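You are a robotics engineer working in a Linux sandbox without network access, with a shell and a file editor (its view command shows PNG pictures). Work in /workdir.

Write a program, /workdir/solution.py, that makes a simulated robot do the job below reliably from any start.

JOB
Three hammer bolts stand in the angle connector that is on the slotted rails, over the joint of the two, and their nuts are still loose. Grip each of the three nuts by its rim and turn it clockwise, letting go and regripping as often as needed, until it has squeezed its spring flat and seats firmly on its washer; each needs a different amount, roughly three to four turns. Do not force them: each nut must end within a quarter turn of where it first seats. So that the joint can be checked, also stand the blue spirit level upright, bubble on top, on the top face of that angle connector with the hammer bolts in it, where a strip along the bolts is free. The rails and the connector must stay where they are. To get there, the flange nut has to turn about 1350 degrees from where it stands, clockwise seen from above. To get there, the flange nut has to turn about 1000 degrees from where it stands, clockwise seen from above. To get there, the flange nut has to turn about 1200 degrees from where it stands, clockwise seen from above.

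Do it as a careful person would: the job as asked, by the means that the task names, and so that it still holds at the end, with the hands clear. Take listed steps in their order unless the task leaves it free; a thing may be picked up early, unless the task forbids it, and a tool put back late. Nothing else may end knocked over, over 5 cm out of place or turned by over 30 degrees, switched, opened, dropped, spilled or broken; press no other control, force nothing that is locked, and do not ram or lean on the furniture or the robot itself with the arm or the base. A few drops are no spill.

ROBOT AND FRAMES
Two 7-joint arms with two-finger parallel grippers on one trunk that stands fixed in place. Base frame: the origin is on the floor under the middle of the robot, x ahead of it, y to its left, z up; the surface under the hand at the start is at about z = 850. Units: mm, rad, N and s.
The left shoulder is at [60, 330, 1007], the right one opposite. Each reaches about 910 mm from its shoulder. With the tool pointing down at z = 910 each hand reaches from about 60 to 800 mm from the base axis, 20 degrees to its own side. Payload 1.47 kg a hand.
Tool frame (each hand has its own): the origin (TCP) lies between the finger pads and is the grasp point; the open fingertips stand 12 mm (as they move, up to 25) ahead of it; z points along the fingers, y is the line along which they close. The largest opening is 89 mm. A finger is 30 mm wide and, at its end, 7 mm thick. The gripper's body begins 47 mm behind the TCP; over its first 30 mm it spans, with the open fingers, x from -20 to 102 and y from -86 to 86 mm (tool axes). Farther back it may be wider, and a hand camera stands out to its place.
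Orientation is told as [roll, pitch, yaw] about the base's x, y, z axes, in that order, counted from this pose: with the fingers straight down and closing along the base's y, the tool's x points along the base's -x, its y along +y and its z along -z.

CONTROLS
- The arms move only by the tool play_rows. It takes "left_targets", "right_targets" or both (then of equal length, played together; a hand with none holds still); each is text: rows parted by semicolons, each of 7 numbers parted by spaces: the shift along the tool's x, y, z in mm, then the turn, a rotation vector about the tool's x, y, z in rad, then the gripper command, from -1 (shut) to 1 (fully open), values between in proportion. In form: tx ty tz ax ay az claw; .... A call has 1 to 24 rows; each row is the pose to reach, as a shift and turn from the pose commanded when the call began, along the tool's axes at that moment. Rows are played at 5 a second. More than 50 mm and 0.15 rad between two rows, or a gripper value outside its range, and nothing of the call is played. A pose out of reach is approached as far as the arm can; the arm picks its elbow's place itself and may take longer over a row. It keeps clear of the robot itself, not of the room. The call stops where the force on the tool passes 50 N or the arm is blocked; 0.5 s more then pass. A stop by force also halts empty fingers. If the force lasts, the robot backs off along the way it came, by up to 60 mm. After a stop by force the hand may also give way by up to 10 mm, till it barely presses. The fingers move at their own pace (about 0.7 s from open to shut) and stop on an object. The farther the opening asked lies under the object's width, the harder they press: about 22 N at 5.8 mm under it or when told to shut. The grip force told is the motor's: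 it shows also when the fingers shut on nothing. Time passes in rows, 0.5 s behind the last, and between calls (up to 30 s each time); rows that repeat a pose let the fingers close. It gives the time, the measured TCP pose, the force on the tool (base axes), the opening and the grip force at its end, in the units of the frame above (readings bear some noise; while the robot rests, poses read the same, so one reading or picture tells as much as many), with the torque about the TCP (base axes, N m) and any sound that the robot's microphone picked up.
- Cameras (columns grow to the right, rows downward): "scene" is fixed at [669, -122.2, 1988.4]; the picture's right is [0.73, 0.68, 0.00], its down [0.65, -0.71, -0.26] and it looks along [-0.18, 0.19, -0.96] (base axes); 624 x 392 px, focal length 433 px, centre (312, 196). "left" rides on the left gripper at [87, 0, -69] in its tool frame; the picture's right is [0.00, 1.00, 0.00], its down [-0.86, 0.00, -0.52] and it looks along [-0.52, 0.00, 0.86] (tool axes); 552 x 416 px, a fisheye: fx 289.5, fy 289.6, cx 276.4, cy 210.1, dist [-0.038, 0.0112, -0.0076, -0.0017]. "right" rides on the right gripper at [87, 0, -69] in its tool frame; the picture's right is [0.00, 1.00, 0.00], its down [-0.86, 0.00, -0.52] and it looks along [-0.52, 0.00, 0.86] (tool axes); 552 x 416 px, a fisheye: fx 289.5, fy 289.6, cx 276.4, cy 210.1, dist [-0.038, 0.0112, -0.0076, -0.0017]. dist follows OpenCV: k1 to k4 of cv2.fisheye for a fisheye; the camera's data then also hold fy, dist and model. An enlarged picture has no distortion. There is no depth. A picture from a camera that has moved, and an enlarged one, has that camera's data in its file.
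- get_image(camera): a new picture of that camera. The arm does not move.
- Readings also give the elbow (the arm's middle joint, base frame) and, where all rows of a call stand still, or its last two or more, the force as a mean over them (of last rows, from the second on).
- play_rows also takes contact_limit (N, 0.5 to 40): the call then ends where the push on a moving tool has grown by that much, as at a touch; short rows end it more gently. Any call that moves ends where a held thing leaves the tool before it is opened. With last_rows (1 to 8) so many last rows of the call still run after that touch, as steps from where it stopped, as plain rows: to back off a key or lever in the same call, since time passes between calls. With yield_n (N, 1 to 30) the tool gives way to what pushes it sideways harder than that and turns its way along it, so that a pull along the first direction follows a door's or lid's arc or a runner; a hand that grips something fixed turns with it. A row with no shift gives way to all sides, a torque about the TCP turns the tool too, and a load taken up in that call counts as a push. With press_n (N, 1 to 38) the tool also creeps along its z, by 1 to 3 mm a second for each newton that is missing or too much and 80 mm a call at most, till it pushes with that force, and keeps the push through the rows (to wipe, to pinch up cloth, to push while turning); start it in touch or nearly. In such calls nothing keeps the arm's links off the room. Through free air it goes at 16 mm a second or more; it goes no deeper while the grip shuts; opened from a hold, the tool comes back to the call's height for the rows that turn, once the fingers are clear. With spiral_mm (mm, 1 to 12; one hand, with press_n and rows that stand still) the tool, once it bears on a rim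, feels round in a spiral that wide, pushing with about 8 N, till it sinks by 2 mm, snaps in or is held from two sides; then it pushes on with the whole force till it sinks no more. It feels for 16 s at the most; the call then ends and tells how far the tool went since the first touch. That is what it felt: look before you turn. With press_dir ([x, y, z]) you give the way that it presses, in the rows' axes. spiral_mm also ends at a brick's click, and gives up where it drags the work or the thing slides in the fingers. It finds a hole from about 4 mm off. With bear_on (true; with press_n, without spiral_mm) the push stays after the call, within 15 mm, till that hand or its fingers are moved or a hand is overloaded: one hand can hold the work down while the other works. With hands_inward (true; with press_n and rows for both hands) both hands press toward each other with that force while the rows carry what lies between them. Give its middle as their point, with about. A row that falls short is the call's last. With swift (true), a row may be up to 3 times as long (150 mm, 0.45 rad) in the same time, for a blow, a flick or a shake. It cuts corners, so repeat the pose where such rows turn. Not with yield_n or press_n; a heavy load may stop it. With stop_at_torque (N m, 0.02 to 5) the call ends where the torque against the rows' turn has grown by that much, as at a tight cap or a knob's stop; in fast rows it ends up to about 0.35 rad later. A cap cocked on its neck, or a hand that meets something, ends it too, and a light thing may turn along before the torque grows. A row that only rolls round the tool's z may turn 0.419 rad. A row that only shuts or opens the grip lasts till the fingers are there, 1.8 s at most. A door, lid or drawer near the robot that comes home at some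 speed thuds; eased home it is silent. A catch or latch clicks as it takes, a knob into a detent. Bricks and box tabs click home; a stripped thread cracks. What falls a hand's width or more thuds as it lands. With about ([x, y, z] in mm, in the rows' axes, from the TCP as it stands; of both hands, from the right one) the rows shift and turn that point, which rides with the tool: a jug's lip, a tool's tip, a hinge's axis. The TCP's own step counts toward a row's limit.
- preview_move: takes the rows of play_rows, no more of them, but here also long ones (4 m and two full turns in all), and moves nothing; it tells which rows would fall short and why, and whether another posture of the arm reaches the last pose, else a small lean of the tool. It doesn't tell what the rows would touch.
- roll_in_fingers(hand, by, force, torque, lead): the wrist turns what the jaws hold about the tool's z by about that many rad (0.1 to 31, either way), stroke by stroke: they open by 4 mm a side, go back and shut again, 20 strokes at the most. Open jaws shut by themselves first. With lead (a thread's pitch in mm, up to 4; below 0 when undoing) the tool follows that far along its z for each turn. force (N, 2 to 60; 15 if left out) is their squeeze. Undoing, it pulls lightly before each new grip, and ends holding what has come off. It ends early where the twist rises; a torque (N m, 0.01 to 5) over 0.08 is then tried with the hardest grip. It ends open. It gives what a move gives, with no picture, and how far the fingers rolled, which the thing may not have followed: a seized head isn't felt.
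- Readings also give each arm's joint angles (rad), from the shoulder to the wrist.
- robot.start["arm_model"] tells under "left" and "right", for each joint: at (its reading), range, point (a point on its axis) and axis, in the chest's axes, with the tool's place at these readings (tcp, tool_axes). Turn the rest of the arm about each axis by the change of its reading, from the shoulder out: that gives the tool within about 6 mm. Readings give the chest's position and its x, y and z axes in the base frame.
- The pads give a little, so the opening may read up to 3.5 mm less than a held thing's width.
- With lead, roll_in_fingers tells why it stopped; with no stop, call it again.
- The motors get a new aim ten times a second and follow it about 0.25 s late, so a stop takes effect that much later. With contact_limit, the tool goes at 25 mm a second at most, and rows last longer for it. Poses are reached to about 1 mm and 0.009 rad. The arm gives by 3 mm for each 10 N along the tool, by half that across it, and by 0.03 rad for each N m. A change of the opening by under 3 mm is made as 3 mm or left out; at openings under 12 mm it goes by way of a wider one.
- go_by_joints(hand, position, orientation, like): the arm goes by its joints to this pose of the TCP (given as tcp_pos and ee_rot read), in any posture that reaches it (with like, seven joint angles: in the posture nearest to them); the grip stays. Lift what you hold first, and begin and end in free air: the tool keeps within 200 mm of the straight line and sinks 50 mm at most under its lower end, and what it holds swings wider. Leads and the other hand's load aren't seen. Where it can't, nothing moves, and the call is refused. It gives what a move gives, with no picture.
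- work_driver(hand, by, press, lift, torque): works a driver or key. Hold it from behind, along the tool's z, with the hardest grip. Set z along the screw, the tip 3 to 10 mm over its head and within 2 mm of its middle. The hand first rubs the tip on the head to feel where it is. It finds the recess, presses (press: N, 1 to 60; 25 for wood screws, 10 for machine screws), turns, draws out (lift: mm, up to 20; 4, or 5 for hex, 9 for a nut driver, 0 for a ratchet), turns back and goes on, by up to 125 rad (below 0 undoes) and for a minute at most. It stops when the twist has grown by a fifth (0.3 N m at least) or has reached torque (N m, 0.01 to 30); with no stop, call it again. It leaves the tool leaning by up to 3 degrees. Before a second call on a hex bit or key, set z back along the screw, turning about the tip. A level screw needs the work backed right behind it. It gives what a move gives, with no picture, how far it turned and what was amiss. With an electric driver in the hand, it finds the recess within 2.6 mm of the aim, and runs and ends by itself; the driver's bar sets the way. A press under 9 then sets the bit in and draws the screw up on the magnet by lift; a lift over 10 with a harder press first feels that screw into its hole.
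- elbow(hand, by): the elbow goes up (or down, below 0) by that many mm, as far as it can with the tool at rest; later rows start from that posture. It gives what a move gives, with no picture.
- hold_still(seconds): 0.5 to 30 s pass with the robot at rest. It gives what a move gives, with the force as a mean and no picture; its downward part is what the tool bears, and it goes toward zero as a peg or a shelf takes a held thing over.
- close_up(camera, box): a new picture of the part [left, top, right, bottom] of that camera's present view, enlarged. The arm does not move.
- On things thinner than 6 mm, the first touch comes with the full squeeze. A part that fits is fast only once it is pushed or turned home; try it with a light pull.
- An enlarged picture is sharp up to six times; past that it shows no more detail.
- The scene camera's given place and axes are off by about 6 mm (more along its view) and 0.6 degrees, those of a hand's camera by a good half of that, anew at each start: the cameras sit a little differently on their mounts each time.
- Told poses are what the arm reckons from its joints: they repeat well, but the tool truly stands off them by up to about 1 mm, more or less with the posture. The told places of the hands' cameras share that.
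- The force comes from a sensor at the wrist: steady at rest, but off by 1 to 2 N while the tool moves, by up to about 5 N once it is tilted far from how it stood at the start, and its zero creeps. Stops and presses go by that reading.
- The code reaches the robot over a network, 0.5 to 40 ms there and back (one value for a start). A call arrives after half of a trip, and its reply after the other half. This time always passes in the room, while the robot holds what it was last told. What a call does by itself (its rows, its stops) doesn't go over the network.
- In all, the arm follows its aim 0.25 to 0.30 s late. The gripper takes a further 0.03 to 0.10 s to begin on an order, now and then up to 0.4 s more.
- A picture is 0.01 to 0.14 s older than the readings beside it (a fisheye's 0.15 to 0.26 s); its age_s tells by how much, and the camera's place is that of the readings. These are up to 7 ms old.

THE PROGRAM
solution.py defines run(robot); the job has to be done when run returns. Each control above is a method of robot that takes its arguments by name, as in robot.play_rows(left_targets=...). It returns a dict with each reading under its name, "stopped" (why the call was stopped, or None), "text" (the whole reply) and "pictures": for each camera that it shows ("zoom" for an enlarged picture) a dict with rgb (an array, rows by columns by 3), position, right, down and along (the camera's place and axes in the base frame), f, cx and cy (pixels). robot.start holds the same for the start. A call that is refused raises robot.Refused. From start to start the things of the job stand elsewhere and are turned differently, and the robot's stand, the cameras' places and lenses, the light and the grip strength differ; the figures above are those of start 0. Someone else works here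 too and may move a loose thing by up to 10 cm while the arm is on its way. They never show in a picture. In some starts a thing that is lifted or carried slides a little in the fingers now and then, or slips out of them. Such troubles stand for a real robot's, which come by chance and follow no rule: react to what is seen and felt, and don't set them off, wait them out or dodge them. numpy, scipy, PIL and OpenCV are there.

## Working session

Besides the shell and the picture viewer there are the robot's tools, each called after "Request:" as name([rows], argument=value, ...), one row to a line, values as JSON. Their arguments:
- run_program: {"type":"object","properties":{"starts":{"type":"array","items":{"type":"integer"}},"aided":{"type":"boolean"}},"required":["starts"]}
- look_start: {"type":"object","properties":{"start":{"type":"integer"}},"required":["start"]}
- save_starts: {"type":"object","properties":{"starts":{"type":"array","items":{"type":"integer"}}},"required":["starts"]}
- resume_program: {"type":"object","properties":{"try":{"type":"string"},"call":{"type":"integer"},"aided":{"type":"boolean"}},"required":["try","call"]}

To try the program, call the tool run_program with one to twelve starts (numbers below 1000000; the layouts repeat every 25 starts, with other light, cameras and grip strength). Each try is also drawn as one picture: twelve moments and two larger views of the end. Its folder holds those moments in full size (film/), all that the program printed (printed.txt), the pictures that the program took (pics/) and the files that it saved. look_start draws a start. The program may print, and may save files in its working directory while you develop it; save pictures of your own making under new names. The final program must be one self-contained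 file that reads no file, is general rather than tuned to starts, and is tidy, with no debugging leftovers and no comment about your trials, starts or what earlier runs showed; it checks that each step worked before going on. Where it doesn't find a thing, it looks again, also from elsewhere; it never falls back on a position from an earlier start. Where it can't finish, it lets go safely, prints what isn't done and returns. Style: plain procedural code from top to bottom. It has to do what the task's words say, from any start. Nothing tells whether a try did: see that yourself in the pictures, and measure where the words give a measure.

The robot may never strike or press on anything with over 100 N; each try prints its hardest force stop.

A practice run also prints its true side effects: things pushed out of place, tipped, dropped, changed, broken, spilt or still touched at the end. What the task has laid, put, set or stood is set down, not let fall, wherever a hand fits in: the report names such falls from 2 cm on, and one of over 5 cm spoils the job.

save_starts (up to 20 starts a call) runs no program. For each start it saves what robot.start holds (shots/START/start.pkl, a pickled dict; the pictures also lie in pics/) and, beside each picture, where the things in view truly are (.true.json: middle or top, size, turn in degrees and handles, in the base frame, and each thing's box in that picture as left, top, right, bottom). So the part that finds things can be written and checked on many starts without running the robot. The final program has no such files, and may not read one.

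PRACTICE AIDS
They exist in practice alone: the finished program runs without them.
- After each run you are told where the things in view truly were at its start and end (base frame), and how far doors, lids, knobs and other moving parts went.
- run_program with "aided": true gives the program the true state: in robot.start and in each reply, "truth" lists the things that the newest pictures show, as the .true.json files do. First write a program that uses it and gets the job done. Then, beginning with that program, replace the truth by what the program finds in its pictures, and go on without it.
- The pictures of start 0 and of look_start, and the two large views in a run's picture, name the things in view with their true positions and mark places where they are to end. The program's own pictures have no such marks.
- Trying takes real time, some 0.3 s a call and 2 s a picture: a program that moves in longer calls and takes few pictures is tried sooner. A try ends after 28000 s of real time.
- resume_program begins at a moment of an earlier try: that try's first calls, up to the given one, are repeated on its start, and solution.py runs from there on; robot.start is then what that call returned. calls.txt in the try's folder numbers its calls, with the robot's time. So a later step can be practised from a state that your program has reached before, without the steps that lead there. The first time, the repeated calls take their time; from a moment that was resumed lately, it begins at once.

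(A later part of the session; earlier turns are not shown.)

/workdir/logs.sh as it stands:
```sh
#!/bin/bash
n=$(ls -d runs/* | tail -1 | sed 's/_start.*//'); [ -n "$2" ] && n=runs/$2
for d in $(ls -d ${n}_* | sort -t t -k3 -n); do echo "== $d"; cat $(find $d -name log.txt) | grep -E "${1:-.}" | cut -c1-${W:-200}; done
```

```bash
cd /workdir && cat > a_base.py <<'EOF'
"""Seat the three flange nuts, then stand the spirit level on the angle connector.

Lengths are in mm, angles in rad, places in the base frame.
"""
import itertools

import cv2
import numpy as np
from scipy import ndimage, signal
from scipy.spatial.transform import Rotation

# The robot
SIDE = {'left': 1, 'right': -1}
OTHER = {'left': 'right', 'right': 'left'}
SHOULDER = {'left': np.array([60.0, 330.0, 1007.0]), 'right': np.array([60.0, -330.0, 1007.0])}
TOOL_DOWN = Rotation.from_matrix(np.diag([-1.0, 1.0, -1.0]))
OPEN = 89.0            # widest opening
TIP = 25.0             # fingertips ahead of the TCP when nearly shut
CAMERA_OUT = 87.0      # hand camera beside the TCP, along the tool's x
UP = np.array([0.0, 0.0, 1.0])

# The things
TABLE_Z = 850.0
RAIL_HEIGHT = 100.0
PLATE = 8.0            # thickness of the connector
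SLOT_PITCH = 50.0
STRIP = 37.0           # middle of the free strip, from the line of the bolts
THREAD = 1.75
SEAT_TORQUE = 0.15     # N m; a loose nut takes next to none
CLEAR_Z = TABLE_Z + 200.0   # TCP height at which the fingers pass over the bolts

aim = {}               # for each hand: the commanded pose (x, y, z, roll, pitch, yaw) and opening


class NotDone(Exception):
    """A step that could not be finished."""


# ---------------------------------------------------------------- moving

def wrap(angle):
    return (angle + np.pi) % (2 * np.pi) - np.pi


def unit(angle):
    return np.array([np.cos(angle), np.sin(angle), 0.0])


def bearing(vector):
    return np.arctan2(vector[1], vector[0])


def tool_axes(pose):
    return Rotation.from_euler('xyz', pose[3:]) * TOOL_DOWN


def measured(reply, hand, near):
    """The hand's pose as read, with its angles unwrapped toward those of the pose `near`."""
    pose = np.array([*reply[hand + '_tcp_pos'], *reply[hand + '_ee_rot']], float)
    pose[3:] = near[3:] + wrap(pose[3:] - near[3:])
    return pose


def move(robot, hand, place=None, yaw=None, gap=None, step=45.0, turn=0.14, rest=0, **limits):
    """Go straight to a pose with the tool pointing down; "stopped" tells if it was not reached."""
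    state = aim[hand]
    start = state['pose'].copy()
    goal = np.array([*(start[:3] if place is None else place), 0, 0, start[5] if yaw is None else yaw])
    if gap is not None:
        state['gap'] = gap
    way = goal - start
    count = int(max(np.linalg.norm(way[:3]) / step, np.linalg.norm(way[3:]) / turn)) + 1
    path = [start + way * (i + 1) / count for i in range(count)] + [goal] * rest
    for first in range(0, len(path), 24):
        part = path[first:first + 24]
        back = tool_axes(state['pose']).inv()
        rows, before = [], np.zeros(3)
        for pose in part:
            spin = (back * tool_axes(pose)).as_rotvec()
            if np.linalg.norm(spin - before) > np.pi:
                spin *= 1 - 2 * np.pi / np.linalg.norm(spin)
            before = spin
            row = [*back.apply(pose[:3] - state['pose'][:3]), *spin, 2 * state['gap'] / OPEN - 1]
            rows.append(' '.join('%.4f' % value for value in row))
        reply = robot.play_rows(**{hand + '_targets': ';'.join(rows)}, **limits)
        reached = measured(reply, hand, (state['pose'] + part[-1]) / 2)
        miss = reached - part[-1]
        if reply['stopped'] or np.linalg.norm(miss[:3]) > 5 or np.linalg.norm(miss[3:]) > 0.05:
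            state['pose'] = reached
            return dict(reply, stopped=reply['stopped'] or 'fell short')
        unloaded = np.linalg.norm(reply[hand + '_contact_force']) < 1.5
        state['pose'] = part[-1] + (0.5 * miss if unloaded else 0)
    return reply


def stretch(hand, place):
    """Distance that the arm has to span to its wrist, with the tool pointing down at this place."""
    out = np.asarray(place) - SHOULDER[hand]
    return np.hypot(out[2] + 247, np.hypot(out[0], out[1]) - 76)


def easy_yaw(hand, place):
    """The yaw at which the wrist's roll stands in the middle of its range."""
    return bearing(np.asarray(place) - SHOULDER[hand]) + SIDE[hand] * np.pi


def yaw_along(hand, place, angle):
    """Of the two yaws that lay the tool's x along this line, the easier one for the wrist."""
    easy = easy_yaw(hand, place)
    return easy + wrap(2 * (angle - easy)) / 2


def nearer_hand(place):
    return 'left' if place[1] > 0 else 'right'


def rise(robot, hand):
    place = aim[hand]['pose'][:3]
    if place[2] < CLEAR_Z - 8:
        move(robot, hand, [*place[:2], CLEAR_Z])


def park(robot, hand):
    place = np.array([250.0, SIDE[hand] * 420.0, TABLE_Z + 370])
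    if np.linalg.norm(aim[hand]['pose'][:3] - place) > 20:
        rise(robot, hand)
        move(robot, hand, place)


def travel(robot, hand, place, yaw, gap):
    """Take the other hand out of the way and come to a pose over the work from above."""
    park(robot, OTHER[hand])
    rise(robot, hand)
    if np.linalg.norm(aim[hand]['pose'][:3] - place) < 250 and abs(aim[hand]['pose'][5] - yaw) > 1:
        move(robot, hand, yaw=yaw, gap=gap, turn=0.4)
    return move(robot, hand, place, yaw, gap, rest=1)


# ---------------------------------------------------------------- seeing

def project(picture, points):
    """Column and row at which the points show in the picture."""
    rays = np.asarray(points, float) - picture['position']
    x, y, z = (rays @ picture[axis] for axis in ('right', 'down', 'along'))
    if picture.get('model') == 'fisheye':
        radius = np.maximum(np.hypot(x, y), 1e-9)
        angle = np.arctan2(radius, z)
        scale = angle * np.polyval([*picture['dist'][::-1], 1], np.minimum(angle, 1.2) ** 2) / radius
    else:
        scale = 1 / np.maximum(z, 1e-3)
    return (picture['cx'] + picture['f'] * scale * x,
            picture['cy'] + picture.get('fy', picture['f']) * scale * y)


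def plan_view(picture, centre, half, cell):
    """The picture redrawn on the level plane through `centre`, and the place of each cell."""
    xs, ys = (centre[i] + np.arange(-half[i], half[i] + cell / 2, cell) for i in (0, 1))
    grid = np.stack(np.broadcast_arrays(xs[:, None], ys[None, :], centre[2]), -1)
    columns, rows = project(picture, grid)
    view = cv2.remap(picture['rgb'], columns.astype('f4'), rows.astype('f4'), cv2.INTER_LINEAR)
    return view.astype(float), grid


def look(robot, camera):
    return robot.get_image(camera=camera)['pictures'][camera]

EOF
cat > a_nuts.py <<'EOF'

def ring_score(view, cell, inner, outer):
    """For each cell, how well the edges between the two radii run in circles round it (up to 1)."""
    grey = ndimage.gaussian_filter(np.log(view.mean(2) + 20), 0.8)
    slope_x, slope_y = np.gradient(grey, cell)
    slope = slope_x + 1j * slope_y
    edges = slope ** 2 / (abs(slope) ** 2 + 0.02 ** 2)
    span = cell * np.arange(-int(outer / cell), int(outer / cell) + 1)
    offset = span[:, None] + 1j * span[None, :]
    ring = (abs(offset) >= inner) & (abs(offset) <= outer)
    return signal.fftconvolve(edges, ring * np.exp(-2j * np.angle(offset)) / ring.sum(), 'same').real


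def row_of_washers(picture):
    """Rough places of the three best round things in a row on bare metal, or None."""
    cell = 1.5
    view, grid = plan_view(picture, [480, 0, TABLE_Z + RAIL_HEIGHT + 14], (220, 400), cell)
    grey = np.ptp(view, axis=2) < 0.25 * (view.max(2) + 20)
    on_metal = np.clip((ndimage.uniform_filter(grey.astype(float), 30) - 0.5) / 0.35, 0, 1)
    score = ring_score(view, cell, 13, 21) * on_metal
    peaks = (score == ndimage.maximum_filter(score, 41)) & (score > 0.2)
    found = sorted(zip(score[peaks], grid[peaks]), key=lambda peak: -peak[0])[:8]
    for trio in sorted(itertools.combinations(found, 3), key=lambda trio: -sum(s for s, _ in trio)):
        places = np.array([place for _, place in trio])
        spread = np.linalg.svd(places - places.mean(0))[1]
        if spread[1] < 6 and spread[0] < 260:
            return places[np.argsort(places[:, 1])]
    return None


def nut_below(robot, hand, guess, yaw):
    """Put the hand's camera straight over the guess; the nut's axis as seen from there, or None."""
    travel(robot, hand, [*(guess + CAMERA_OUT * unit(yaw))[:2], CLEAR_Z], yaw, OPEN)
    view, grid = plan_view(look(robot, hand), [*guess[:2], TABLE_Z + RAIL_HEIGHT + 22], (44, 44), 0.4)
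    score = ring_score(view, 0.4, 5, 20)
    return grid.reshape(-1, 3)[score.argmax()] if score.max() > 0.33 else None


def centre_on_nut(robot, hand, guess):
    """Two looks with the hand half a turn apart: their mean is free of the camera's mounting error."""
    for _ in range(3):
        yaws = easy_yaw(hand, guess) + np.array([-np.pi / 2, np.pi / 2])
        yaws = sorted(yaws, key=lambda yaw: abs(yaw - aim[hand]['pose'][5]))
        seen = [nut_below(robot, hand, guess, yaw) for yaw in yaws]
        good = [place for place in seen if place is not None]
        if not good:
            return None
        shift = np.linalg.norm((np.mean(good, 0) - guess)[:2])
        guess = np.mean(good, 0)
        if len(good) == 2 and shift < 15 and np.linalg.norm(good[0] - good[1]) < 25:
            return guess
    return None


def find_nuts(robot):
    """The hand that is to turn the nuts, and their places from right to left."""
    for hand, x, y in [('left', 400, 0), ('right', 470, -80), ('left', 470, 120), ('right', 330, 0)]:
        travel(robot, hand, [x, y, TABLE_Z + 350], 0.0, OPEN)
        row = row_of_washers(look(robot, hand))
        if row is None:
            continue
        hand = nearer_hand(row[1])
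        nuts = [centre_on_nut(robot, hand, guess) for guess in row]
        if all(nut is not None for nut in nuts):
            return hand, np.array(nuts)
    raise NotDone('the three nuts were not found')


# ---------------------------------------------------------------- the connector

def feel_height(robot, place, along, lowest):
    """Height of the face under `place`, felt with shut fingers; None if it lies under `lowest`."""
    hand = nearer_hand(place)
    travel(robot, hand, [*place[:2], CLEAR_Z], yaw_along(hand, place, bearing(along)), 0)
    move(robot, hand, [*place[:2], TABLE_Z + RAIL_HEIGHT + PLATE + TIP + 10], contact_limit=8)
    reply = move(robot, hand, [*place[:2], lowest + TIP], step=2, contact_limit=4)
    return reply[hand + '_tcp_pos'][2] - TIP if reply['stopped'] else None


def feel_strip(robot, nuts):
    """The middle of the free strip on the connector's top face, and the way along it."""
    along = unit(bearing(nuts[2] - nuts[0]))
    across = np.cross(along, UP)
    middle = nuts.mean(0)
    between = (nuts[1] + nuts[2]) / 2
    lowest = TABLE_Z + RAIL_HEIGHT - 6
    heights = {side: feel_height(robot, between + side * STRIP * across, along, lowest) or lowest
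               for side in (-1, 1)}
    side = max(heights, key=heights.get)
    if heights[side] - heights[-side] < PLATE / 2:
        raise NotDone('no free strip was felt beside the bolts')
    middle += side * STRIP * across
    ends = []
    for nut, way in ((nuts[0], -along), (nuts[2], along)):
        end = middle + ((nut - middle) @ along) * along
        for _ in range(6):
            if feel_height(robot, end + SLOT_PITCH * way, along, heights[side] - PLATE / 2) is None:
                break
            end = end + SLOT_PITCH * way
        ends.append(end)
    return np.array([*np.mean(ends, 0)[:2], heights[side]]), along


# ---------------------------------------------------------------- the nuts

def seat_nut(robot, hand, nut, face_z):
    """Turn a nut clockwise, half a turn to a grip, until it stops twice running. Tells if it did."""
    first, last = easy_yaw(hand, nut) + np.array([np.pi / 2, -np.pi / 2])
    place = np.array([*nut[:2], face_z + TIP + 17.5])
    lowest = place[2] - 6.5
    travel(robot, hand, [*nut[:2], CLEAR_Z], first, 32)
    if move(robot, hand, place, contact_limit=6)['stopped']:
        return False
    turned, stops = 0.0, 0
    for _ in range(16):
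        width = move(robot, hand, gap=0)[hand + '_opening']
        if width > 23:                      # on the flange, under the hexagon
            place[2] += 2
        elif width < 15:                    # on the bolt, over the nut
            place[2] -= 2
        else:
            place[2] = max(place[2] - THREAD / 2, min(place[2], lowest))
            reply = move(robot, hand, place, last, turn=0.4, stop_at_torque=SEAT_TORQUE)
            stroke = first - aim[hand]['pose'][5]
            turned += stroke
            stops = stops + 1 if reply['stopped'] else 0
        move(robot, hand, gap=32)
        if stops >= 2:
            break
        move(robot, hand, place, first, turn=0.4)
    rise(robot, hand)
    print('nut at', nut[:2].round(), 'turned by about', round(np.degrees(turned)), 'degrees')
    return stops >= 2

EOF
cat > a_run1.py <<'EOF'

def run(robot):
    for hand in SIDE:
        aim[hand] = {'pose': measured(robot.start, hand, np.zeros(6)), 'gap': OPEN}
    hand, nuts = find_nuts(robot)
    strip, along = feel_strip(robot, nuts)
    T=robot.start['truth']
    print('NUTERR', (nuts-sorted([t['centre'] for t in T if t['name']=='flange nut' and t['shut_open'][1]<2100],key=lambda c:c[1]))[:,:2].round(1).tolist())
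    print('STRIP', (strip-[t for t in T if t['name']=='angle connector'][0]['centre']).round(1), along.round(3))
    for nut in nuts:
        print('SEATED', seat_nut(robot, hand, nut, strip[2]))
    park(robot, hand)
EOF
cat > dev.py <<'EOF'

# ======== development harness
import builtins, sys
def print(*a):
    with open('log.txt','a') as f: builtins.print(*a,file=f)
_run=run
def run(robot):
    def wrapcall(name):
        def f(**kw):
            r=getattr(robot,name)(**kw)
            fr=sys._getframe(1); names=[]
            while fr and fr.f_code.co_name not in('run',): names.append(fr.f_code.co_name); fr=fr.f_back
            T=r.get('truth') or []
            nuts=[round(t['now']) for t in sorted([t for t in T if t['name']=='flange nut' and t['shut_open'][1]<2100],key=lambda t:t['centre'][1])]
            L=[(*[round(x) for x in t['centre']],round(t['yaw']),t['tilt']) for t in T if t['name']=='spirit level']
            tag='/'.join(n for n in names[::-1] if n not in('move','<listcomp>','<dictcomp>','play'))
            if name=='play_rows':
                for h in ('left','right'):
                    if h+'_targets' in kw:
                        rd=lambda k,n=1: ' '.join(('%%.%df'%n)%x for x in r[h+'_'+k])
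                        print('  .',r['time_s'],tag,h[0],'p',rd('tcp_pos'),'r',rd('ee_rot',2),'F',rd('contact_force'),'T',rd('ft_torque',2),'o',r[h+'_opening'],nuts,L,(r['stopped'] or '')[:60],*[l for l in r['text'].split('\n') if 'heard' in l])
            else: print('  .',tag,name,kw,L)
            return r
        return f
    class R:
        start=robot.start; Refused=robot.Refused
    for n in ('play_rows','get_image','close_up','hold_still','preview_move','go_by_joints','elbow'): setattr(R,n,staticmethod(wrapcall(n)))
    _run(R)
EOF
cat a_base.py a_nuts.py a_run1.py dev.py > solution.py; python3 -c "import solution"
```

```text
(no output)
```

Request:
run_program(starts=[1], aided=true)

```text
start 1: the program ran to its end; ended at 263 s after 155 calls; force stops 0; side effects: none; picture: runs/012_start1/film.png
truly, at the start (base frame, mm): flange nut middle [453.0, -152.0, 975.0], turned to 700.0 degrees (shut 0.0, open 2051.0); flange nut middle [451.0, -52.0, 974.0], turned to 1050.0 degrees (shut 0.0, open 2051.0); flange nut middle [450.0, 48.0, 975.0], turned to 850.0 degrees (shut 0.0, open 2051.0); spirit level middle [714.0, -64.0, 876.0], turned 45.0 degrees; angle connector middle [434.0, 23.0, 916.0], turned 90.0 degrees; sprung washer middle [450.0, 48.0, 961.0], slid to 8.0 (shut 0.0, open 18.0); hammer bolt middle [450.0, 48.0, 965.0], turned 90.0 degrees; sprung washer middle [451.0, -52.0, 961.0], slid to 8.0 (shut 0.0, open 18.0); hammer bolt middle [451.0, -52.0, 965.0], turned 91.0 degrees; sprung washer middle [453.0, -152.0, 961.0], slid to 8.0 (shut 0.0, open 18.0); hammer bolt middle [453.0, -152.0, 965.0], turned 91.0 degrees; slotted rail middle [450.0, 291.0, 900.0], turned 90.0 degrees
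truly, at the end (base frame, mm): flange nut middle [453.0, -151.0, 969.0], turned to 2034.9 degrees (shut 0.0, open 2051.0); flange nut middle [451.0, -51.0, 969.0], turned to 2023.6 degrees (shut 0.0, open 2051.0); flange nut middle [450.0, 49.0, 969.0], turned to 2036.3 degrees (shut 0.0, open 2051.0); spirit level middle [714.0, -64.0, 876.0], turned 45.0 degrees; angle connector middle [434.0, 23.0, 916.0], turned 90.0 degrees; slotted rail middle [450.0, 291.0, 900.0], turned 90.0 degrees; slotted rail middle [455.0, -292.0, 900.0], turned 91.0 degrees; sprung washer middle [453.0, -151.0, 961.0], slid to 7.9 (shut 0.0, open 18.0); hammer bolt middle [453.0, -151.0, 965.0], turned 90.0 degrees; direction switch middle [567.0, -623.0, 1013.0], slid to 5.0 (shut -5.0, open 5.0); impact wrench middle [577.0, -629.0, 993.0], turned -95.0 degrees
truly, parts that move: flange nut turns from 0 (shut) to 2051 (open) degrees: 700 at the start, 700 to 700 on the way, 700 at the end; flange nut turns from 0 (shut) to 2051 (open) degrees: 1050 at the start, 1050 to 1050 on the way, 1050 at the end; flange nut turns from 0 (shut) to 2051 (open) degrees: 850 at the start, 849.9 to 850 on the way, 849.9 at the end; sprung washer slides from 0 (shut) to 18 (open) mm: 8 at the start, 7.9 to 8 on the way, 7.9 at the end; direction switch slides from -5 (shut) to 5 (open) mm: 5 at the start, 5 to 5 on the way, 5 at the end; flange nut turns from 0 (shut) to 3703 (open) degrees: -0 at the start, -0 to -0 on the way, -0 at the end; pack release key slides from 0 (shut) to 4 (open) mm: -0 at the start, -0 to -0 on the way, -0 at the end; flange nut turns from 0 (shut) to 2051 (open) degrees: 700.1 at the start, 700.1 to 700.1 on the way, 700.1 at the end
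```

```bash
cd /workdir && W=190 ./logs.sh '^[^ ]|seat_nut|feel_height [lr].*(touch|contact|push)' | head -90
```

```text
== runs/012_start1
NUTERR [[-1.0, 1.6], [-1.6, 1.7], [-2.1, 1.9]]
STRIP [-22.8   1.   41.3] [-0.02  1.    0.  ]
  . 93.8 seat_nut/travel/park/rise l p 406.3 249.3 1049.9 r 0.00 0.00 1.59 F 0.4 0.0 -0.3 T 0.01 0.06 0.01 o 0.0 [700, 1050, 850] [(714, -64, 876, 45, 0)] 
  . 95.8 seat_nut/travel/park l p 249.4 419.3 1219.7 r -0.00 0.00 1.59 F 0.5 -0.7 -0.4 T 0.10 0.07 0.01 o 0.0 [700, 1050, 850] [(714, -64, 876, 45, 0)] 
  . 98.3 seat_nut/travel r p 451.0 -150.8 1048.4 r -0.01 0.00 -1.14 F 0.0 0.1 -0.2 T 0.00 -0.01 0.01 o 31.9 [700, 1050, 850] [(714, -64, 876, 45, 0)] 
  . 100.8 seat_nut r p 451.5 -150.7 998.9 r -0.00 0.00 -1.14 F 0.0 0.1 -0.1 T 0.00 0.00 0.01 o 31.9 [700, 1050, 850] [(714, -64, 876, 45, 0)] 
  . 101.5 seat_nut r p 451.6 -150.7 1000.0 r -0.00 0.00 -1.14 F 0.1 0.0 -0.1 T 0.01 0.02 0.01 o 19.9 [700, 1050, 850] [(714, -64, 876, 45, 0)] 
  . 103.6 seat_nut r p 452.0 -152.2 999.7 r -0.00 0.01 2.00 F -0.7 -4.7 3.3 T -0.04 0.00 0.04 o 19.9 [880, 1050, 850] [(714, -64, 876, 45, 0)] 
  . 105.0 seat_nut r p 452.0 -152.2 999.7 r -0.00 0.01 1.99 F 0.1 0.0 -0.1 T 0.02 0.01 0.01 o 31.9 [880, 1050, 850] [(714, -64, 876, 45, 0)] 
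  . 107.3 seat_nut r p 452.1 -149.2 998.3 r 0.00 0.00 -1.13 F -0.1 -0.3 0.0 T 0.05 -0.02 0.01 o 31.9 [880, 1050, 850] [(714, -64, 876, 45, 0)] 
  . 108.6 seat_nut r p 451.7 -149.5 998.2 r 0.00 0.00 -1.13 F -2.2 -1.2 -0.1 T 0.00 0.04 0.02 o 19.9 [880, 1050, 850] [(714, -64, 876, 45, 0)] 
  . 110.7 seat_nut r p 453.1 -153.1 998.2 r -0.00 0.00 2.00 F 1.4 -4.0 1.1 T -0.14 -0.01 0.04 o 19.9 [1062, 1050, 850] [(714, -64, 876, 45, 0)] 
  . 112.0 seat_nut r p 453.2 -153.1 998.2 r -0.00 0.00 1.99 F 0.1 0.1 -0.1 T 0.00 0.01 0.01 o 31.9 [1062, 1050, 850] [(714, -64, 876, 45, 0)] 
  . 114.2 seat_nut r p 451.3 -148.9 997.3 r -0.00 0.00 -1.13 F -0.1 0.1 -0.4 T -0.02 -0.01 0.01 o 31.9 [1062, 1050, 850] [(714, -64, 876, 45, 0)] 
  . 114.9 seat_nut r p 451.2 -148.7 997.3 r -0.00 0.00 -1.13 F 0.3 0.3 -0.3 T 0.00 0.03 0.03 o 19.9 [1062, 1050, 850] [(714, -64, 876, 45, 0)] 
  . 117.0 seat_nut r p 452.8 -153.7 997.2 r 0.00 0.00 1.99 F 0.2 -6.2 0.5 T -0.12 -0.05 0.03 o 19.6 [1244, 1050, 850] [(714, -64, 876, 45, 0)] 
  . 118.3 seat_nut r p 452.8 -153.7 997.2 r 0.00 0.00 1.99 F 0.1 0.2 -0.2 T -0.01 0.01 0.00 o 31.6 [1244, 1050, 850] [(714, -64, 876, 45, 0)] 
  . 120.6 seat_nut r p 451.4 -148.4 997.1 r 0.00 0.00 -1.13 F 0.0 0.0 -0.1 T 0.01 0.00 0.01 o 31.6 [1244, 1050, 850] [(714, -64, 876, 45, 0)] 
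  . 121.8 seat_nut r p 450.9 -148.4 996.8 r 0.00 0.00 -1.14 F -1.7 -0.3 -0.1 T -0.01 0.04 0.01 o 19.6 [1245, 1050, 850] [(714, -64, 876, 45, 0)] 
  . 124.3 seat_nut r p 452.6 -152.6 996.7 r 0.00 0.00 1.99 F -1.1 -5.7 0.0 T -0.16 -0.01 0.03 o 18.0 [1437, 1050, 850] [(714, -64, 876, 45, 0)] 
  . 125.7 seat_nut r p 452.6 -152.6 996.8 r 0.00 0.00 1.99 F 0.2 0.1 -0.1 T 0.00 0.03 0.01 o 31.9 [1437, 1050, 850] [(714, -64, 876, 45, 0)] 
  . 127.8 seat_nut r p 451.7 -148.8 996.0 r 0.00 0.00 -1.13 F 0.1 0.1 -0.1 T -0.01 0.02 0.00 o 31.9 [1437, 1050, 850] [(714, -64, 876, 45, 0)] 
  . 129.1 seat_nut r p 451.0 -148.1 995.5 r 0.00 0.00 -1.13 F -0.9 -0.7 -0.1 T -0.04 0.09 0.01 o 17.6 [1437, 1050, 850] [(714, -64, 876, 45, 0)] 
  . 131.2 seat_nut r p 453.1 -153.4 995.9 r 0.00 0.00 1.99 F -0.2 -7.4 0.4 T -0.20 -0.05 0.04 o 18.0 [1618, 1050, 850] [(714, -64, 876, 45, 0)] 
  . 132.5 seat_nut r p 453.1 -153.3 996.0 r 0.00 0.00 1.99 F 0.2 0.2 0.0 T -0.02 0.03 0.01 o 31.9 [1618, 1050, 850] [(714, -64, 876, 45, 0)] 
  . 134.7 seat_nut r p 452.2 -148.3 995.6 r 0.00 0.00 -1.13 F 0.1 0.3 -0.2 T -0.03 0.00 0.01 o 31.9 [1618, 1050, 850] [(714, -64, 876, 45, 0)] 
  . 135.4 seat_nut r p 451.4 -148.6 995.4 r 0.00 0.00 -1.13 F 0.3 0.1 -0.1 T -0.02 0.07 0.03 o 18.0 [1618, 1050, 850] [(714, -64, 876, 45, 0)] 
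  . 137.5 seat_nut r p 453.3 -152.7 995.7 r -0.00 0.01 1.99 F 1.4 -4.5 1.5 T -0.12 0.04 0.03 o 18.0 [1798, 1050, 850] [(714, -64, 876, 45, 0)] 
  . 138.9 seat_nut r p 453.3 -152.7 995.7 r -0.00 0.01 1.99 F 0.2 0.2 0.0 T -0.02 0.02 0.01 o 31.9 [1799, 1050, 850] [(714, -64, 876, 45, 0)] 
  . 141.0 seat_nut r p 451.1 -148.7 994.4 r -0.00 0.00 -1.13 F 0.1 0.2 -0.1 T -0.02 0.02 -0.01 o 31.9 [1799, 1050, 850] [(714, -64, 876, 45, 0)] 
  . 141.7 seat_nut r p 451.3 -148.8 994.4 r -0.00 0.00 -1.13 F 0.9 0.1 -0.2 T 0.02 0.02 0.02 o 18.0 [1798, 1050, 850] [(714, -64, 876, 45, 0)] 
  . 144.2 seat_nut r p 452.9 -152.7 994.4 r -0.00 0.00 2.00 F 1.3 -4.6 2.8 T -0.12 -0.03 0.03 o 17.6 [1978, 1050, 850] [(714, -64, 876, 45, 0)] 
  . 145.6 seat_nut r p 452.8 -152.7 994.3 r -0.00 0.00 1.99 F 0.2 0.0 -0.1 T 0.01 0.03 0.00 o 31.9 [1978, 1050, 850] [(714, -64, 876, 45, 0)] 
  . 147.7 seat_nut r p 451.3 -148.8 993.2 r -0.00 0.00 -1.13 F 0.2 -0.1 -0.2 T 0.02 0.03 0.00 o 31.9 [1978, 1050, 850] [(714, -64, 876, 45, 0)] 
  . 149.0 seat_nut r p 451.3 -148.5 993.2 r -0.00 0.00 -1.14 F 0.6 0.4 -0.2 T -0.04 0.01 0.00 o 18.0 [1978, 1050, 850] [(714, -64, 876, 45, 0)] 
  . 150.8 seat_nut r p 453.3 -150.4 993.0 r -0.00 0.01 -2.60 F -1.7 -0.8 0.6 T -0.02 0.00 0.03 o 18.0 [2056, 1050, 850] [(714, -64, 876, 45, 0)] stopped in row 5 (right hand): the torque gre
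  . 151.5 seat_nut r p 453.6 -150.2 993.1 r -0.00 0.00 -2.59 F 0.2 0.1 0.0 T 0.00 0.02 0.00 o 31.9 [2056, 1050, 850] [(714, -64, 876, 45, 0)] 
  . 152.8 seat_nut r p 451.8 -150.3 993.1 r 0.00 0.00 -1.13 F 0.1 -0.1 -0.1 T 0.03 0.01 0.00 o 31.9 [2056, 1050, 850] [(714, -64, 876, 45, 0)] 
  . 153.6 seat_nut r p 452.0 -150.4 993.1 r -0.00 0.00 -1.14 F 0.9 0.1 -0.1 T 0.03 0.04 0.02 o 20.4 [2056, 1050, 850] [(714, -64, 876, 45, 0)] 
  . 154.6 seat_nut r p 452.1 -150.9 993.2 r 0.00 -0.01 -1.66 F -1.2 -2.7 0.6 T 0.01 -0.07 -0.03 o 20.4 [2035, 1050, 850] [(714, -64, 876, 45, 0)] stopped in row 3 (right hand): the torque gr
  . 155.9 seat_nut r p 452.7 -149.6 993.0 r -0.00 0.00 -1.66 F 0.1 0.0 -0.2 T 0.00 0.01 0.00 o 32.4 [2035, 1050, 850] [(714, -64, 876, 45, 0)] 
  . 156.8 seat_nut/rise r p 452.2 -149.8 1049.9 r -0.00 0.00 -1.66 F 0.4 0.2 -0.4 T -0.02 0.05 0.02 o 32.4 [2035, 1050, 850] [(714, -64, 876, 45, 0)] 
nut at [ 452. -150.] turned by about 1373 degrees
SEATED True
  . 158.7 seat_nut/travel r p 449.5 -49.7 1050.1 r 0.00 0.00 -0.95 F 0.0 0.0 -0.2 T 0.02 0.00 0.00 o 32.4 [2035, 1050, 850] [(714, -64, 876, 45, 0)] 
  . 161.2 seat_nut r p 449.0 -50.2 1000.0 r 0.00 0.00 -0.95 F 0.0 -0.1 0.0 T 0.02 0.00 0.01 o 32.4 [2035, 1050, 850] [(714, -64, 876, 45, 0)] 
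  . 162.5 seat_nut r p 449.0 -50.3 999.7 r 0.00 0.00 -0.95 F 0.0 -0.1 0.0 T -0.02 0.03 0.01 o 18.0 [2035, 1050, 850] [(714, -64, 876, 45, 0)] 
  . 164.7 seat_nut r p 450.7 -52.3 999.7 r 0.00 0.00 2.19 F 1.4 -4.0 1.9 T -0.01 0.00 0.02 o 18.0 [2035, 1230, 850] [(714, -64, 876, 45, 0)] 
  . 166.1 seat_nut r p 450.7 -52.3 999.7 r 0.00 0.00 2.18 F 0.1 -0.1 0.0 T 0.03 0.01 0.00 o 31.9 [2035, 1231, 850] [(714, -64, 876, 45, 0)] 
  . 168.2 seat_nut r p 449.0 -49.4 998.5 r 0.00 0.00 -0.93 F 0.1 -0.1 0.0 T 0.02 0.01 0.00 o 31.9 [2035, 1231, 850] [(714, -64, 876, 45, 0)] 
  . 169.4 seat_nut r p 448.9 -49.5 998.4 r 0.00 0.00 -0.94 F -0.5 -0.7 -0.1 T -0.09 0.03 0.01 o 18.0 [2035, 1231, 850] [(714, -64, 876, 45, 0)] 
  . 171.6 seat_nut r p 451.2 -52.7 998.1 r 0.00 0.00 2.19 F 3.8 -4.5 0.0 T -0.21 -0.06 0.03 o 17.6 [2035, 1411, 850] [(714, -64, 876, 45, 0)] 
  . 172.9 seat_nut r p 451.3 -52.7 998.1 r 0.00 0.00 2.18 F 0.1 0.2 -0.1 T -0.03 0.01 0.01 o 31.9 [2035, 1411, 850] [(714, -64, 876, 45, 0)] 
  . 175.0 seat_nut r p 448.3 -49.0 998.5 r -0.00 -0.00 -0.94 F 0.1 0.0 0.0 T 0.00 0.01 0.00 o 31.9 [2035, 1411, 850] [(714, -64, 876, 45, 0)] 
  . 176.3 seat_nut r p 448.2 -48.7 998.5 r -0.00 -0.00 -0.94 F -0.1 0.3 0.0 T 0.00 0.00 0.01 o 18.0 [2035, 1411, 850] [(714, -64, 876, 45, 0)] 
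  . 178.4 seat_nut r p 451.5 -53.6 998.2 r -0.00 -0.00 2.19 F 3.8 -5.7 1.2 T -0.04 -0.15 0.03 o 18.0 [2035, 1591, 850] [(714, -64, 876, 45, 0)] 
  . 179.8 seat_nut r p 451.5 -53.6 998.2 r -0.00 -0.00 2.18 F 0.1 0.0 -0.1 T 0.01 0.02 0.00 o 31.9 [2035, 1591, 850] [(714, -64, 876, 45, 0)] 
  . 182.0 seat_nut r p 447.6 -48.0 996.9 r -0.00 0.00 -0.94 F 0.3 -0.1 0.2 T 0.03 0.04 0.01 o 31.9 [2035, 1591, 850] [(714, -64, 876, 45, 0)] 
  . 182.7 seat_nut r p 447.6 -47.9 996.9 r -0.00 0.00 -0.94 F 0.2 0.1 0.2 T -0.01 0.04 -0.01 o 18.0 [2035, 1591, 850] [(714, -64, 876, 45, 0)] 
  . 185.2 seat_nut r p 452.0 -54.2 996.7 r -0.01 0.01 2.19 F 3.5 -5.8 1.5 T -0.07 -0.01 0.02 o 18.0 [2035, 1770, 850] [(714, -64, 876, 45, 0)] 
  . 186.6 seat_nut r p 452.0 -54.3 996.7 r -0.00 0.01 2.18 F 0.1 0.1 0.1 T 0.01 0.01 0.00 o 31.9 [2035, 1771, 850] [(714, -64, 876, 45, 0)] 
  . 188.7 seat_nut r p 447.5 -47.8 996.3 r 0.00 0.01 -0.94 F 0.2 0.0 0.0 T 0.02 0.01 -0.01 o 31.9 [2035, 1771, 850] [(714, -64, 876, 45, 0)] 
  . 189.9 seat_nut r p 447.5 -47.9 995.9 r -0.00 0.01 -0.94 F 0.6 0.2 0.1 T 0.03 0.03 0.03 o 18.0 [2035, 1771, 850] [(714, -64, 876, 45, 0)] 
  . 192.2 seat_nut r p 452.1 -54.3 995.7 r 0.00 0.01 2.19 F 2.6 -6.9 2.0 T -0.16 -0.01 0.04 o 17.6 [2035, 1950, 850] [(714, -64, 876, 45, 0)] 
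  . 193.5 seat_nut r p 452.1 -54.4 995.7 r 0.00 0.01 2.19 F 0.0 0.0 0.0 T 0.02 0.01 0.00 o 31.9 [2035, 1951, 850] [(714, -64, 876, 45, 0)] 
  . 195.7 seat_nut r p 448.0 -47.7 994.6 r 0.00 0.00 -0.94 F 0.2 0.0 0.0 T 0.03 0.01 0.01 o 31.9 [2035, 1951, 850] [(714, -64, 876, 45, 0)] 
  . 196.6 seat_nut r p 447.9 -47.9 994.4 r -0.00 0.00 -0.94 F -0.3 -0.5 0.0 T 0.00 0.03 -0.02 o 18.0 [2035, 1950, 850] [(714, -64, 876, 45, 0)] 
  . 198.4 seat_nut r p 451.0 -50.5 994.3 r -0.00 0.01 -2.96 F -2.6 -1.3 0.6 T 0.00 0.06 0.03 o 19.9 [2035, 2048, 850] [(714, -64, 876, 45, 0)] stopped in row 7 (right hand): the torque grew 
  . 199.1 seat_nut r p 452.0 -49.9 994.2 r -0.00 0.01 -2.96 F 0.1 0.0 0.0 T 0.02 0.01 0.00 o 31.6 [2035, 2048, 850] [(714, -64, 876, 45, 0)] 
  . 200.8 seat_nut r p 450.7 -50.8 994.5 r 0.01 0.00 -0.94 F 0.0 -0.3 0.0 T 0.05 -0.01 0.00 o 31.6 [2035, 2048, 850] [(714, -64, 876, 45, 0)] 
  . 201.6 seat_nut r p 450.5 -51.2 994.5 r -0.00 -0.00 -0.95 F -1.6 -2.9 1.0 T 0.01 -0.04 0.02 o 19.9 [2035, 2049, 850] [(714, -64, 876, 45, 0)] 
  . 202.5 seat_nut r p 450.1 -50.0 994.6 r -0.01 -0.00 -1.24 F -1.0 -0.7 0.5 T 0.09 -0.07 0.02 o 18.0 [2035, 2024, 850] [(714, -64, 876, 45, 0)] stopped in row 3 (right hand): the torque gre
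  . 203.8 seat_nut r p 450.0 -50.1 994.5 r 0.00 -0.00 -1.24 F 0.1 -0.2 -0.1 T 0.04 0.00 0.00 o 31.9 [2035, 2024, 850] [(714, -64, 876, 45, 0)] 
  . 204.8 seat_nut/rise r p 450.1 -49.9 1050.7 r 0.01 -0.00 -1.24 F 0.2 0.0 0.0 T 0.01 0.02 0.00 o 31.9 [2035, 2024, 850] [(714, -64, 876, 45, 0)] 
nut at [449. -50.] turned by about 1032 degrees
SEATED True
  . 206.4 seat_nut/travel r p 448.1 49.3 1049.4 r -0.00 0.00 -0.80 F 0.3 -0.3 0.1 T 0.06 0.03 0.00 o 31.9 [2035, 2024, 850] [(714, -64, 876, 45, 0)] 
  . 208.9 seat_nut r p 448.3 50.1 999.7 r -0.00 0.00 -0.81 F 0.1 -0.1 0.1 T 0.03 0.01 0.00 o 31.9 [2035, 2024, 850] [(714, -64, 876, 45, 0)] 
  . 210.2 seat_nut r p 448.0 49.9 999.6 r -0.00 0.00 -0.80 F 0.3 0.0 0.2 T -0.12 0.12 -0.02 o 19.9 [2035, 2024, 850] [(714, -64, 876, 45, 0)] 
  . 212.4 seat_nut r p 449.2 48.3 999.6 r -0.00 0.00 2.34 F 0.5 -3.5 1.5 T 0.03 0.06 0.01 o 17.6 [2035, 2024, 1013] [(714, -64, 876, 45, 0)] 
  . 213.3 seat_nut r p 448.5 50.0 998.7 r -0.00 0.00 2.35 F 0.2 -0.1 0.0 T 0.02 0.02 0.00 o 31.9 [2035, 2024, 1013] [(714, -64, 876, 45, 0)] 
  . 215.4 seat_nut r p 447.9 50.0 999.3 r 0.00 0.00 -0.79 F 0.1 -0.1 0.1 T 0.03 0.02 0.00 o 31.9 [2035, 2024, 1013] [(714, -64, 876, 45, 0)] 
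  . 216.7 seat_nut r p 447.8 50.1 999.2 r 0.00 0.00 -0.79 F 0.4 0.1 0.0 T 0.10 0.03 0.03 o 18.0 [2035, 2024, 1013] [(714, -64, 876, 45, 0)] 
  . 218.8 seat_nut r p 450.5 47.5 999.2 r -0.00 0.00 2.34 F 3.5 -2.2 0.3 T 0.07 -0.14 0.00 o 18.0 [2035, 2024, 1193] [(714, -64, 876, 45, 0)] 
  . 220.1 seat_nut r p 450.4 47.5 999.2 r -0.00 0.00 2.33 F 0.0 -0.1 -0.1 T 0.03 0.01 -0.01 o 31.9 [2035, 2024, 1193] [(714, -64, 876, 45, 0)] 
  . 222.4 seat_nut r p 446.7 50.9 997.5 r 0.00 0.00 -0.79 F 0.2 -0.2 0.1 T 0.03 0.03 0.00 o 31.9 [2035, 2024, 1193] [(714, -64, 876, 45, 0)] 
  . 223.6 seat_nut r p 446.8 51.1 997.6 r 0.00 0.00 -0.79 F 0.7 0.9 -0.1 T 0.14 0.03 0.01 o 18.0 [2035, 2024, 1193] [(714, -64, 876, 45, 0)] 
  . 225.7 seat_nut r p 451.3 46.6 997.6 r 0.00 0.00 2.34 F 3.9 -4.2 0.4 T 0.01 -0.18 0.02 o 17.6 [2035, 2024, 1372] [(714, -64, 876, 45, 0)] 
  . 227.1 seat_nut r p 451.3 46.5 997.7 r 0.00 0.00 2.33 F 0.0 0.0 -0.3 T 0.03 -0.01 0.00 o 31.9 [2035, 2024, 1373] [(714, -64, 876, 45, 0)] 
```

```bash
cd /workdir && python3 - <<'EOF'
s=open('a_base.py').read()
s=s.replace("""        unloaded = np.linalg.norm(reply[hand + '_contact_force']) < 1.5
        state['pose'] = part[-1] + (0.5 * miss if unloaded else 0)
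""","""        free = np.linalg.norm(way[:3]) > 15 and np.linalg.norm(reply[hand + '_contact_force']) < 1.5
        state['pose'] = part[-1] + (0.5 * miss if free else 0)
""")
open('a_base.py','w').write(s)
s=open('a_nuts.py').read()
i=s.index('def seat_nut')
s=s[:i]+'''def seat_nut(robot, hand, nut, face_z):
    """Turn a nut clockwise, half a turn to a grip, until it seats. Tells if it did.

    A quick stroke overruns the seat, and the pads may flick the hexagon back. So a stop is
    followed by a slow stroke with the pads on the flats, and only a stop in that one counts.
    """
    easy = easy_yaw(hand, nut)
    place = np.array([*nut[:2], face_z + TIP + 17.5])
    lowest = place[2] - 6.5
    travel(robot, hand, [*nut[:2], CLEAR_Z], easy + np.pi / 2, 32)
    if move(robot, hand, place, contact_limit=6)['stopped']:
        return False
    slow = False
    for _ in range(18):
        width = move(robot, hand, gap=0)[hand + '_opening']
        yaw = aim[hand]['pose'][5]
        stopped = False
        if width > 23:                      # on the flange, under the hexagon
            place[2] += 2
        elif width < 15:                    # on the bolt, over the nut
            place[2] -= 2
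        elif slow:
            stopped = move(robot, hand, place, yaw - 1.3, turn=0.055, stop_at_torque=SEAT_TORQUE)['stopped']
        else:
            place[2] = max(place[2] - THREAD / 2, min(place[2], lowest))
            stopped = move(robot, hand, place, yaw - np.pi, turn=0.4, stop_at_torque=SEAT_TORQUE)['stopped']
        move(robot, hand, gap=32)
        tight = 'torque' in (stopped or '')
        if tight and slow:
            return True
        slow = tight
        flats = aim[hand]['pose'][5] + 0.14
        yaw = easy + 0.5 + wrap(6 * (flats - easy - 0.5)) / 6 if slow else easy + np.pi / 2
        move(robot, hand, place, yaw, turn=0.4)
    return False

'''
open('a_nuts.py','w').write(s)
EOF
cat a_base.py a_nuts.py a_run1.py dev.py > solution.py; python3 -c "import solution"
```

```text
(no output)
```

Request:
run_program(starts=[1,3], aided=true)

```text
start 1: the program ran to its end; ended at 257 s after 157 calls; force stops 0; side effects: none; picture: runs/013_start1/film.png
truly, at the start (base frame, mm): flange nut middle [453.0, -152.0, 975.0], turned to 700.0 degrees (shut 0.0, open 2051.0); flange nut middle [451.0, -52.0, 974.0], turned to 1050.0 degrees (shut 0.0, open 2051.0); flange nut middle [450.0, 48.0, 975.0], turned to 850.0 degrees (shut 0.0, open 2051.0); spirit level middle [714.0, -64.0, 876.0], turned 45.0 degrees; angle connector middle [434.0, 23.0, 916.0], turned 90.0 degrees; sprung washer middle [450.0, 48.0, 961.0], slid to 8.0 (shut 0.0, open 18.0); hammer bolt middle [450.0, 48.0, 965.0], turned 90.0 degrees; sprung washer middle [451.0, -52.0, 961.0], slid to 8.0 (shut 0.0, open 18.0); hammer bolt middle [451.0, -52.0, 965.0], turned 91.0 degrees; sprung washer middle [453.0, -152.0, 961.0], slid to 8.0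 (shut 0.0, open 18.0); hammer bolt middle [453.0, -152.0, 965.0], turned 91.0 degrees; slotted rail middle [450.0, 291.0, 900.0], turned 90.0 degrees
truly, at the end (base frame, mm): flange nut middle [453.0, -151.0, 969.0], turned to 2056.9 degrees (shut 0.0, open 2051.0); flange nut middle [451.0, -51.0, 969.0], turned to 2056.6 degrees (shut 0.0, open 2051.0); flange nut middle [450.0, 49.0, 969.0], turned to 2056.3 degrees (shut 0.0, open 2051.0); spirit level middle [714.0, -64.0, 876.0], turned 45.0 degrees; angle connector middle [434.0, 23.0, 916.0], turned 90.0 degrees; slotted rail middle [450.0, 292.0, 900.0], turned 90.0 degrees; slotted rail middle [455.0, -292.0, 900.0], turned 91.0 degrees; sprung washer middle [453.0, -151.0, 961.0], slid to 7.9 (shut 0.0, open 18.0); hammer bolt middle [453.0, -151.0, 965.0], turned 88.0 degrees; direction switch middle [567.0, -623.0, 1013.0], slid to 5.0 (shut -5.0, open 5.0); impact wrench middle [577.0, -629.0, 993.0], turned -95.0 degrees
truly, parts that move: flange nut turns from 0 (shut) to 2051 (open) degrees: 700 at the start, 700 to 700 on the way, 700 at the end; flange nut turns from 0 (shut) to 2051 (open) degrees: 1050 at the start, 1050 to 1050 on the way, 1050 at the end; flange nut turns from 0 (shut) to 2051 (open) degrees: 850 at the start, 849.7 to 850 on the way, 849.7 at the end; sprung washer slides from 0 (shut) to 18 (open) mm: 8 at the start, 7.9 to 8 on the way, 7.9 at the end; direction switch slides from -5 (shut) to 5 (open) mm: 5 at the start, 5 to 5 on the way, 5 at the end; flange nut turns from 0 (shut) to 3703 (open) degrees: -0 at the start, -0 to -0 on the way, -0 at the end; pack release key slides from 0 (shut) to 4 (open) mm: -0 at the start, -0 to -0 on the way, -0 at the end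; flange nut turns from 0 (shut) to 2051 (open) degrees: 700.2 at the start, 700.2 to 700.2 on the way, 700.2 at the end

start 3: the program ran to its end; ended at 254 s after 155 calls; force stops 0; side effects: none; picture: runs/013_start3/film.png
truly, at the start (base frame, mm): flange nut middle [453.0, -2.0, 975.0], turned to 700.0 degrees (shut 0.0, open 2051.0); flange nut middle [451.0, 98.0, 974.0], turned to 1050.0 degrees (shut 0.0, open 2051.0); flange nut middle [450.0, 198.0, 975.0], turned to 850.0 degrees (shut 0.0, open 2051.0); spirit level middle [809.0, 230.0, 876.0], turned -65.0 degrees; angle connector middle [434.0, 173.0, 916.0], turned 90.0 degrees; sprung washer middle [453.0, -2.0, 961.0], slid to 8.0 (shut 0.0, open 18.0); hammer bolt middle [453.0, -2.0, 965.0], turned 91.0 degrees; sprung washer middle [451.0, 98.0, 961.0], slid to 8.0 (shut 0.0, open 18.0); hammer bolt middle [451.0, 98.0, 965.0], turned 91.0 degrees; sprung washer middle [450.0, 198.0, 961.0], slid to 8.0 (shut 0.0, open 18.0); hammer bolt middle [450.0, 198.0, 965.0], turned 90.0 degrees; slotted rail middle [455.0, -142.0, 900.0], turned 91.0 degrees; slotted rail middle [450.0, 441.0, 900.0], turned 90.0 degrees
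truly, at the end (base frame, mm): flange nut middle [452.0, -2.0, 969.0], turned to 2055.0 degrees (shut 0.0, open 2051.0); flange nut middle [451.0, 98.0, 969.0], turned to 2055.8 degrees (shut 0.0, open 2051.0); flange nut middle [450.0, 198.0, 969.0], turned to 2054.7 degrees (shut 0.0, open 2051.0); spirit level middle [809.0, 230.0, 876.0], turned -65.0 degrees; angle connector middle [433.0, 173.0, 916.0], turned 90.0 degrees; slotted rail middle [450.0, 441.0, 900.0], turned 90.0 degrees; direction switch middle [567.0, -473.0, 1013.0], slid to 5.0 (shut -5.0, open 5.0); impact wrench middle [577.0, -479.0, 993.0], turned -95.0 degrees; sprung washer middle [450.0, 198.0, 961.0], slid to 7.9 (shut 0.0, open 18.0); hammer bolt middle [450.0, 198.0, 965.0], turned 86.0 degrees; pack release key middle [522.0, -474.0, 921.0], slid to -0.0 (shut 0.0, open 4.0)
truly, parts that move: flange nut turns from 0 (shut) to 2051 (open) degrees: 700 at the start, 700 to 700.1 on the way, 700.1 at the end; flange nut turns from 0 (shut) to 2051 (open) degrees: 1050 at the start, 1050 to 1056.4 on the way, 1056.4 at the end; flange nut turns from 0 (shut) to 2051 (open) degrees: 850 at the start, 849.5 to 850 on the way, 849.5 at the end; sprung washer slides from 0 (shut) to 18 (open) mm: 8 at the start, 7.9 to 8 on the way, 7.9 at the end; direction switch slides from -5 (shut) to 5 (open) mm: 5 at the start, 5 to 5 on the way, 5 at the end; pack release key slides from 0 (shut) to 4 (open) mm: -0 at the start, -0 to -0 on the way, -0 at the end; wrench trigger slides from 0 (shut) to 8 (open) mm: -0 at the start, -0 to -0 on the way, -0 at the end; flange nut turns from 0 (shut) to 3703 (open) degrees: -0 at the start, -0 to -0 on the way, -0 at the end
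```

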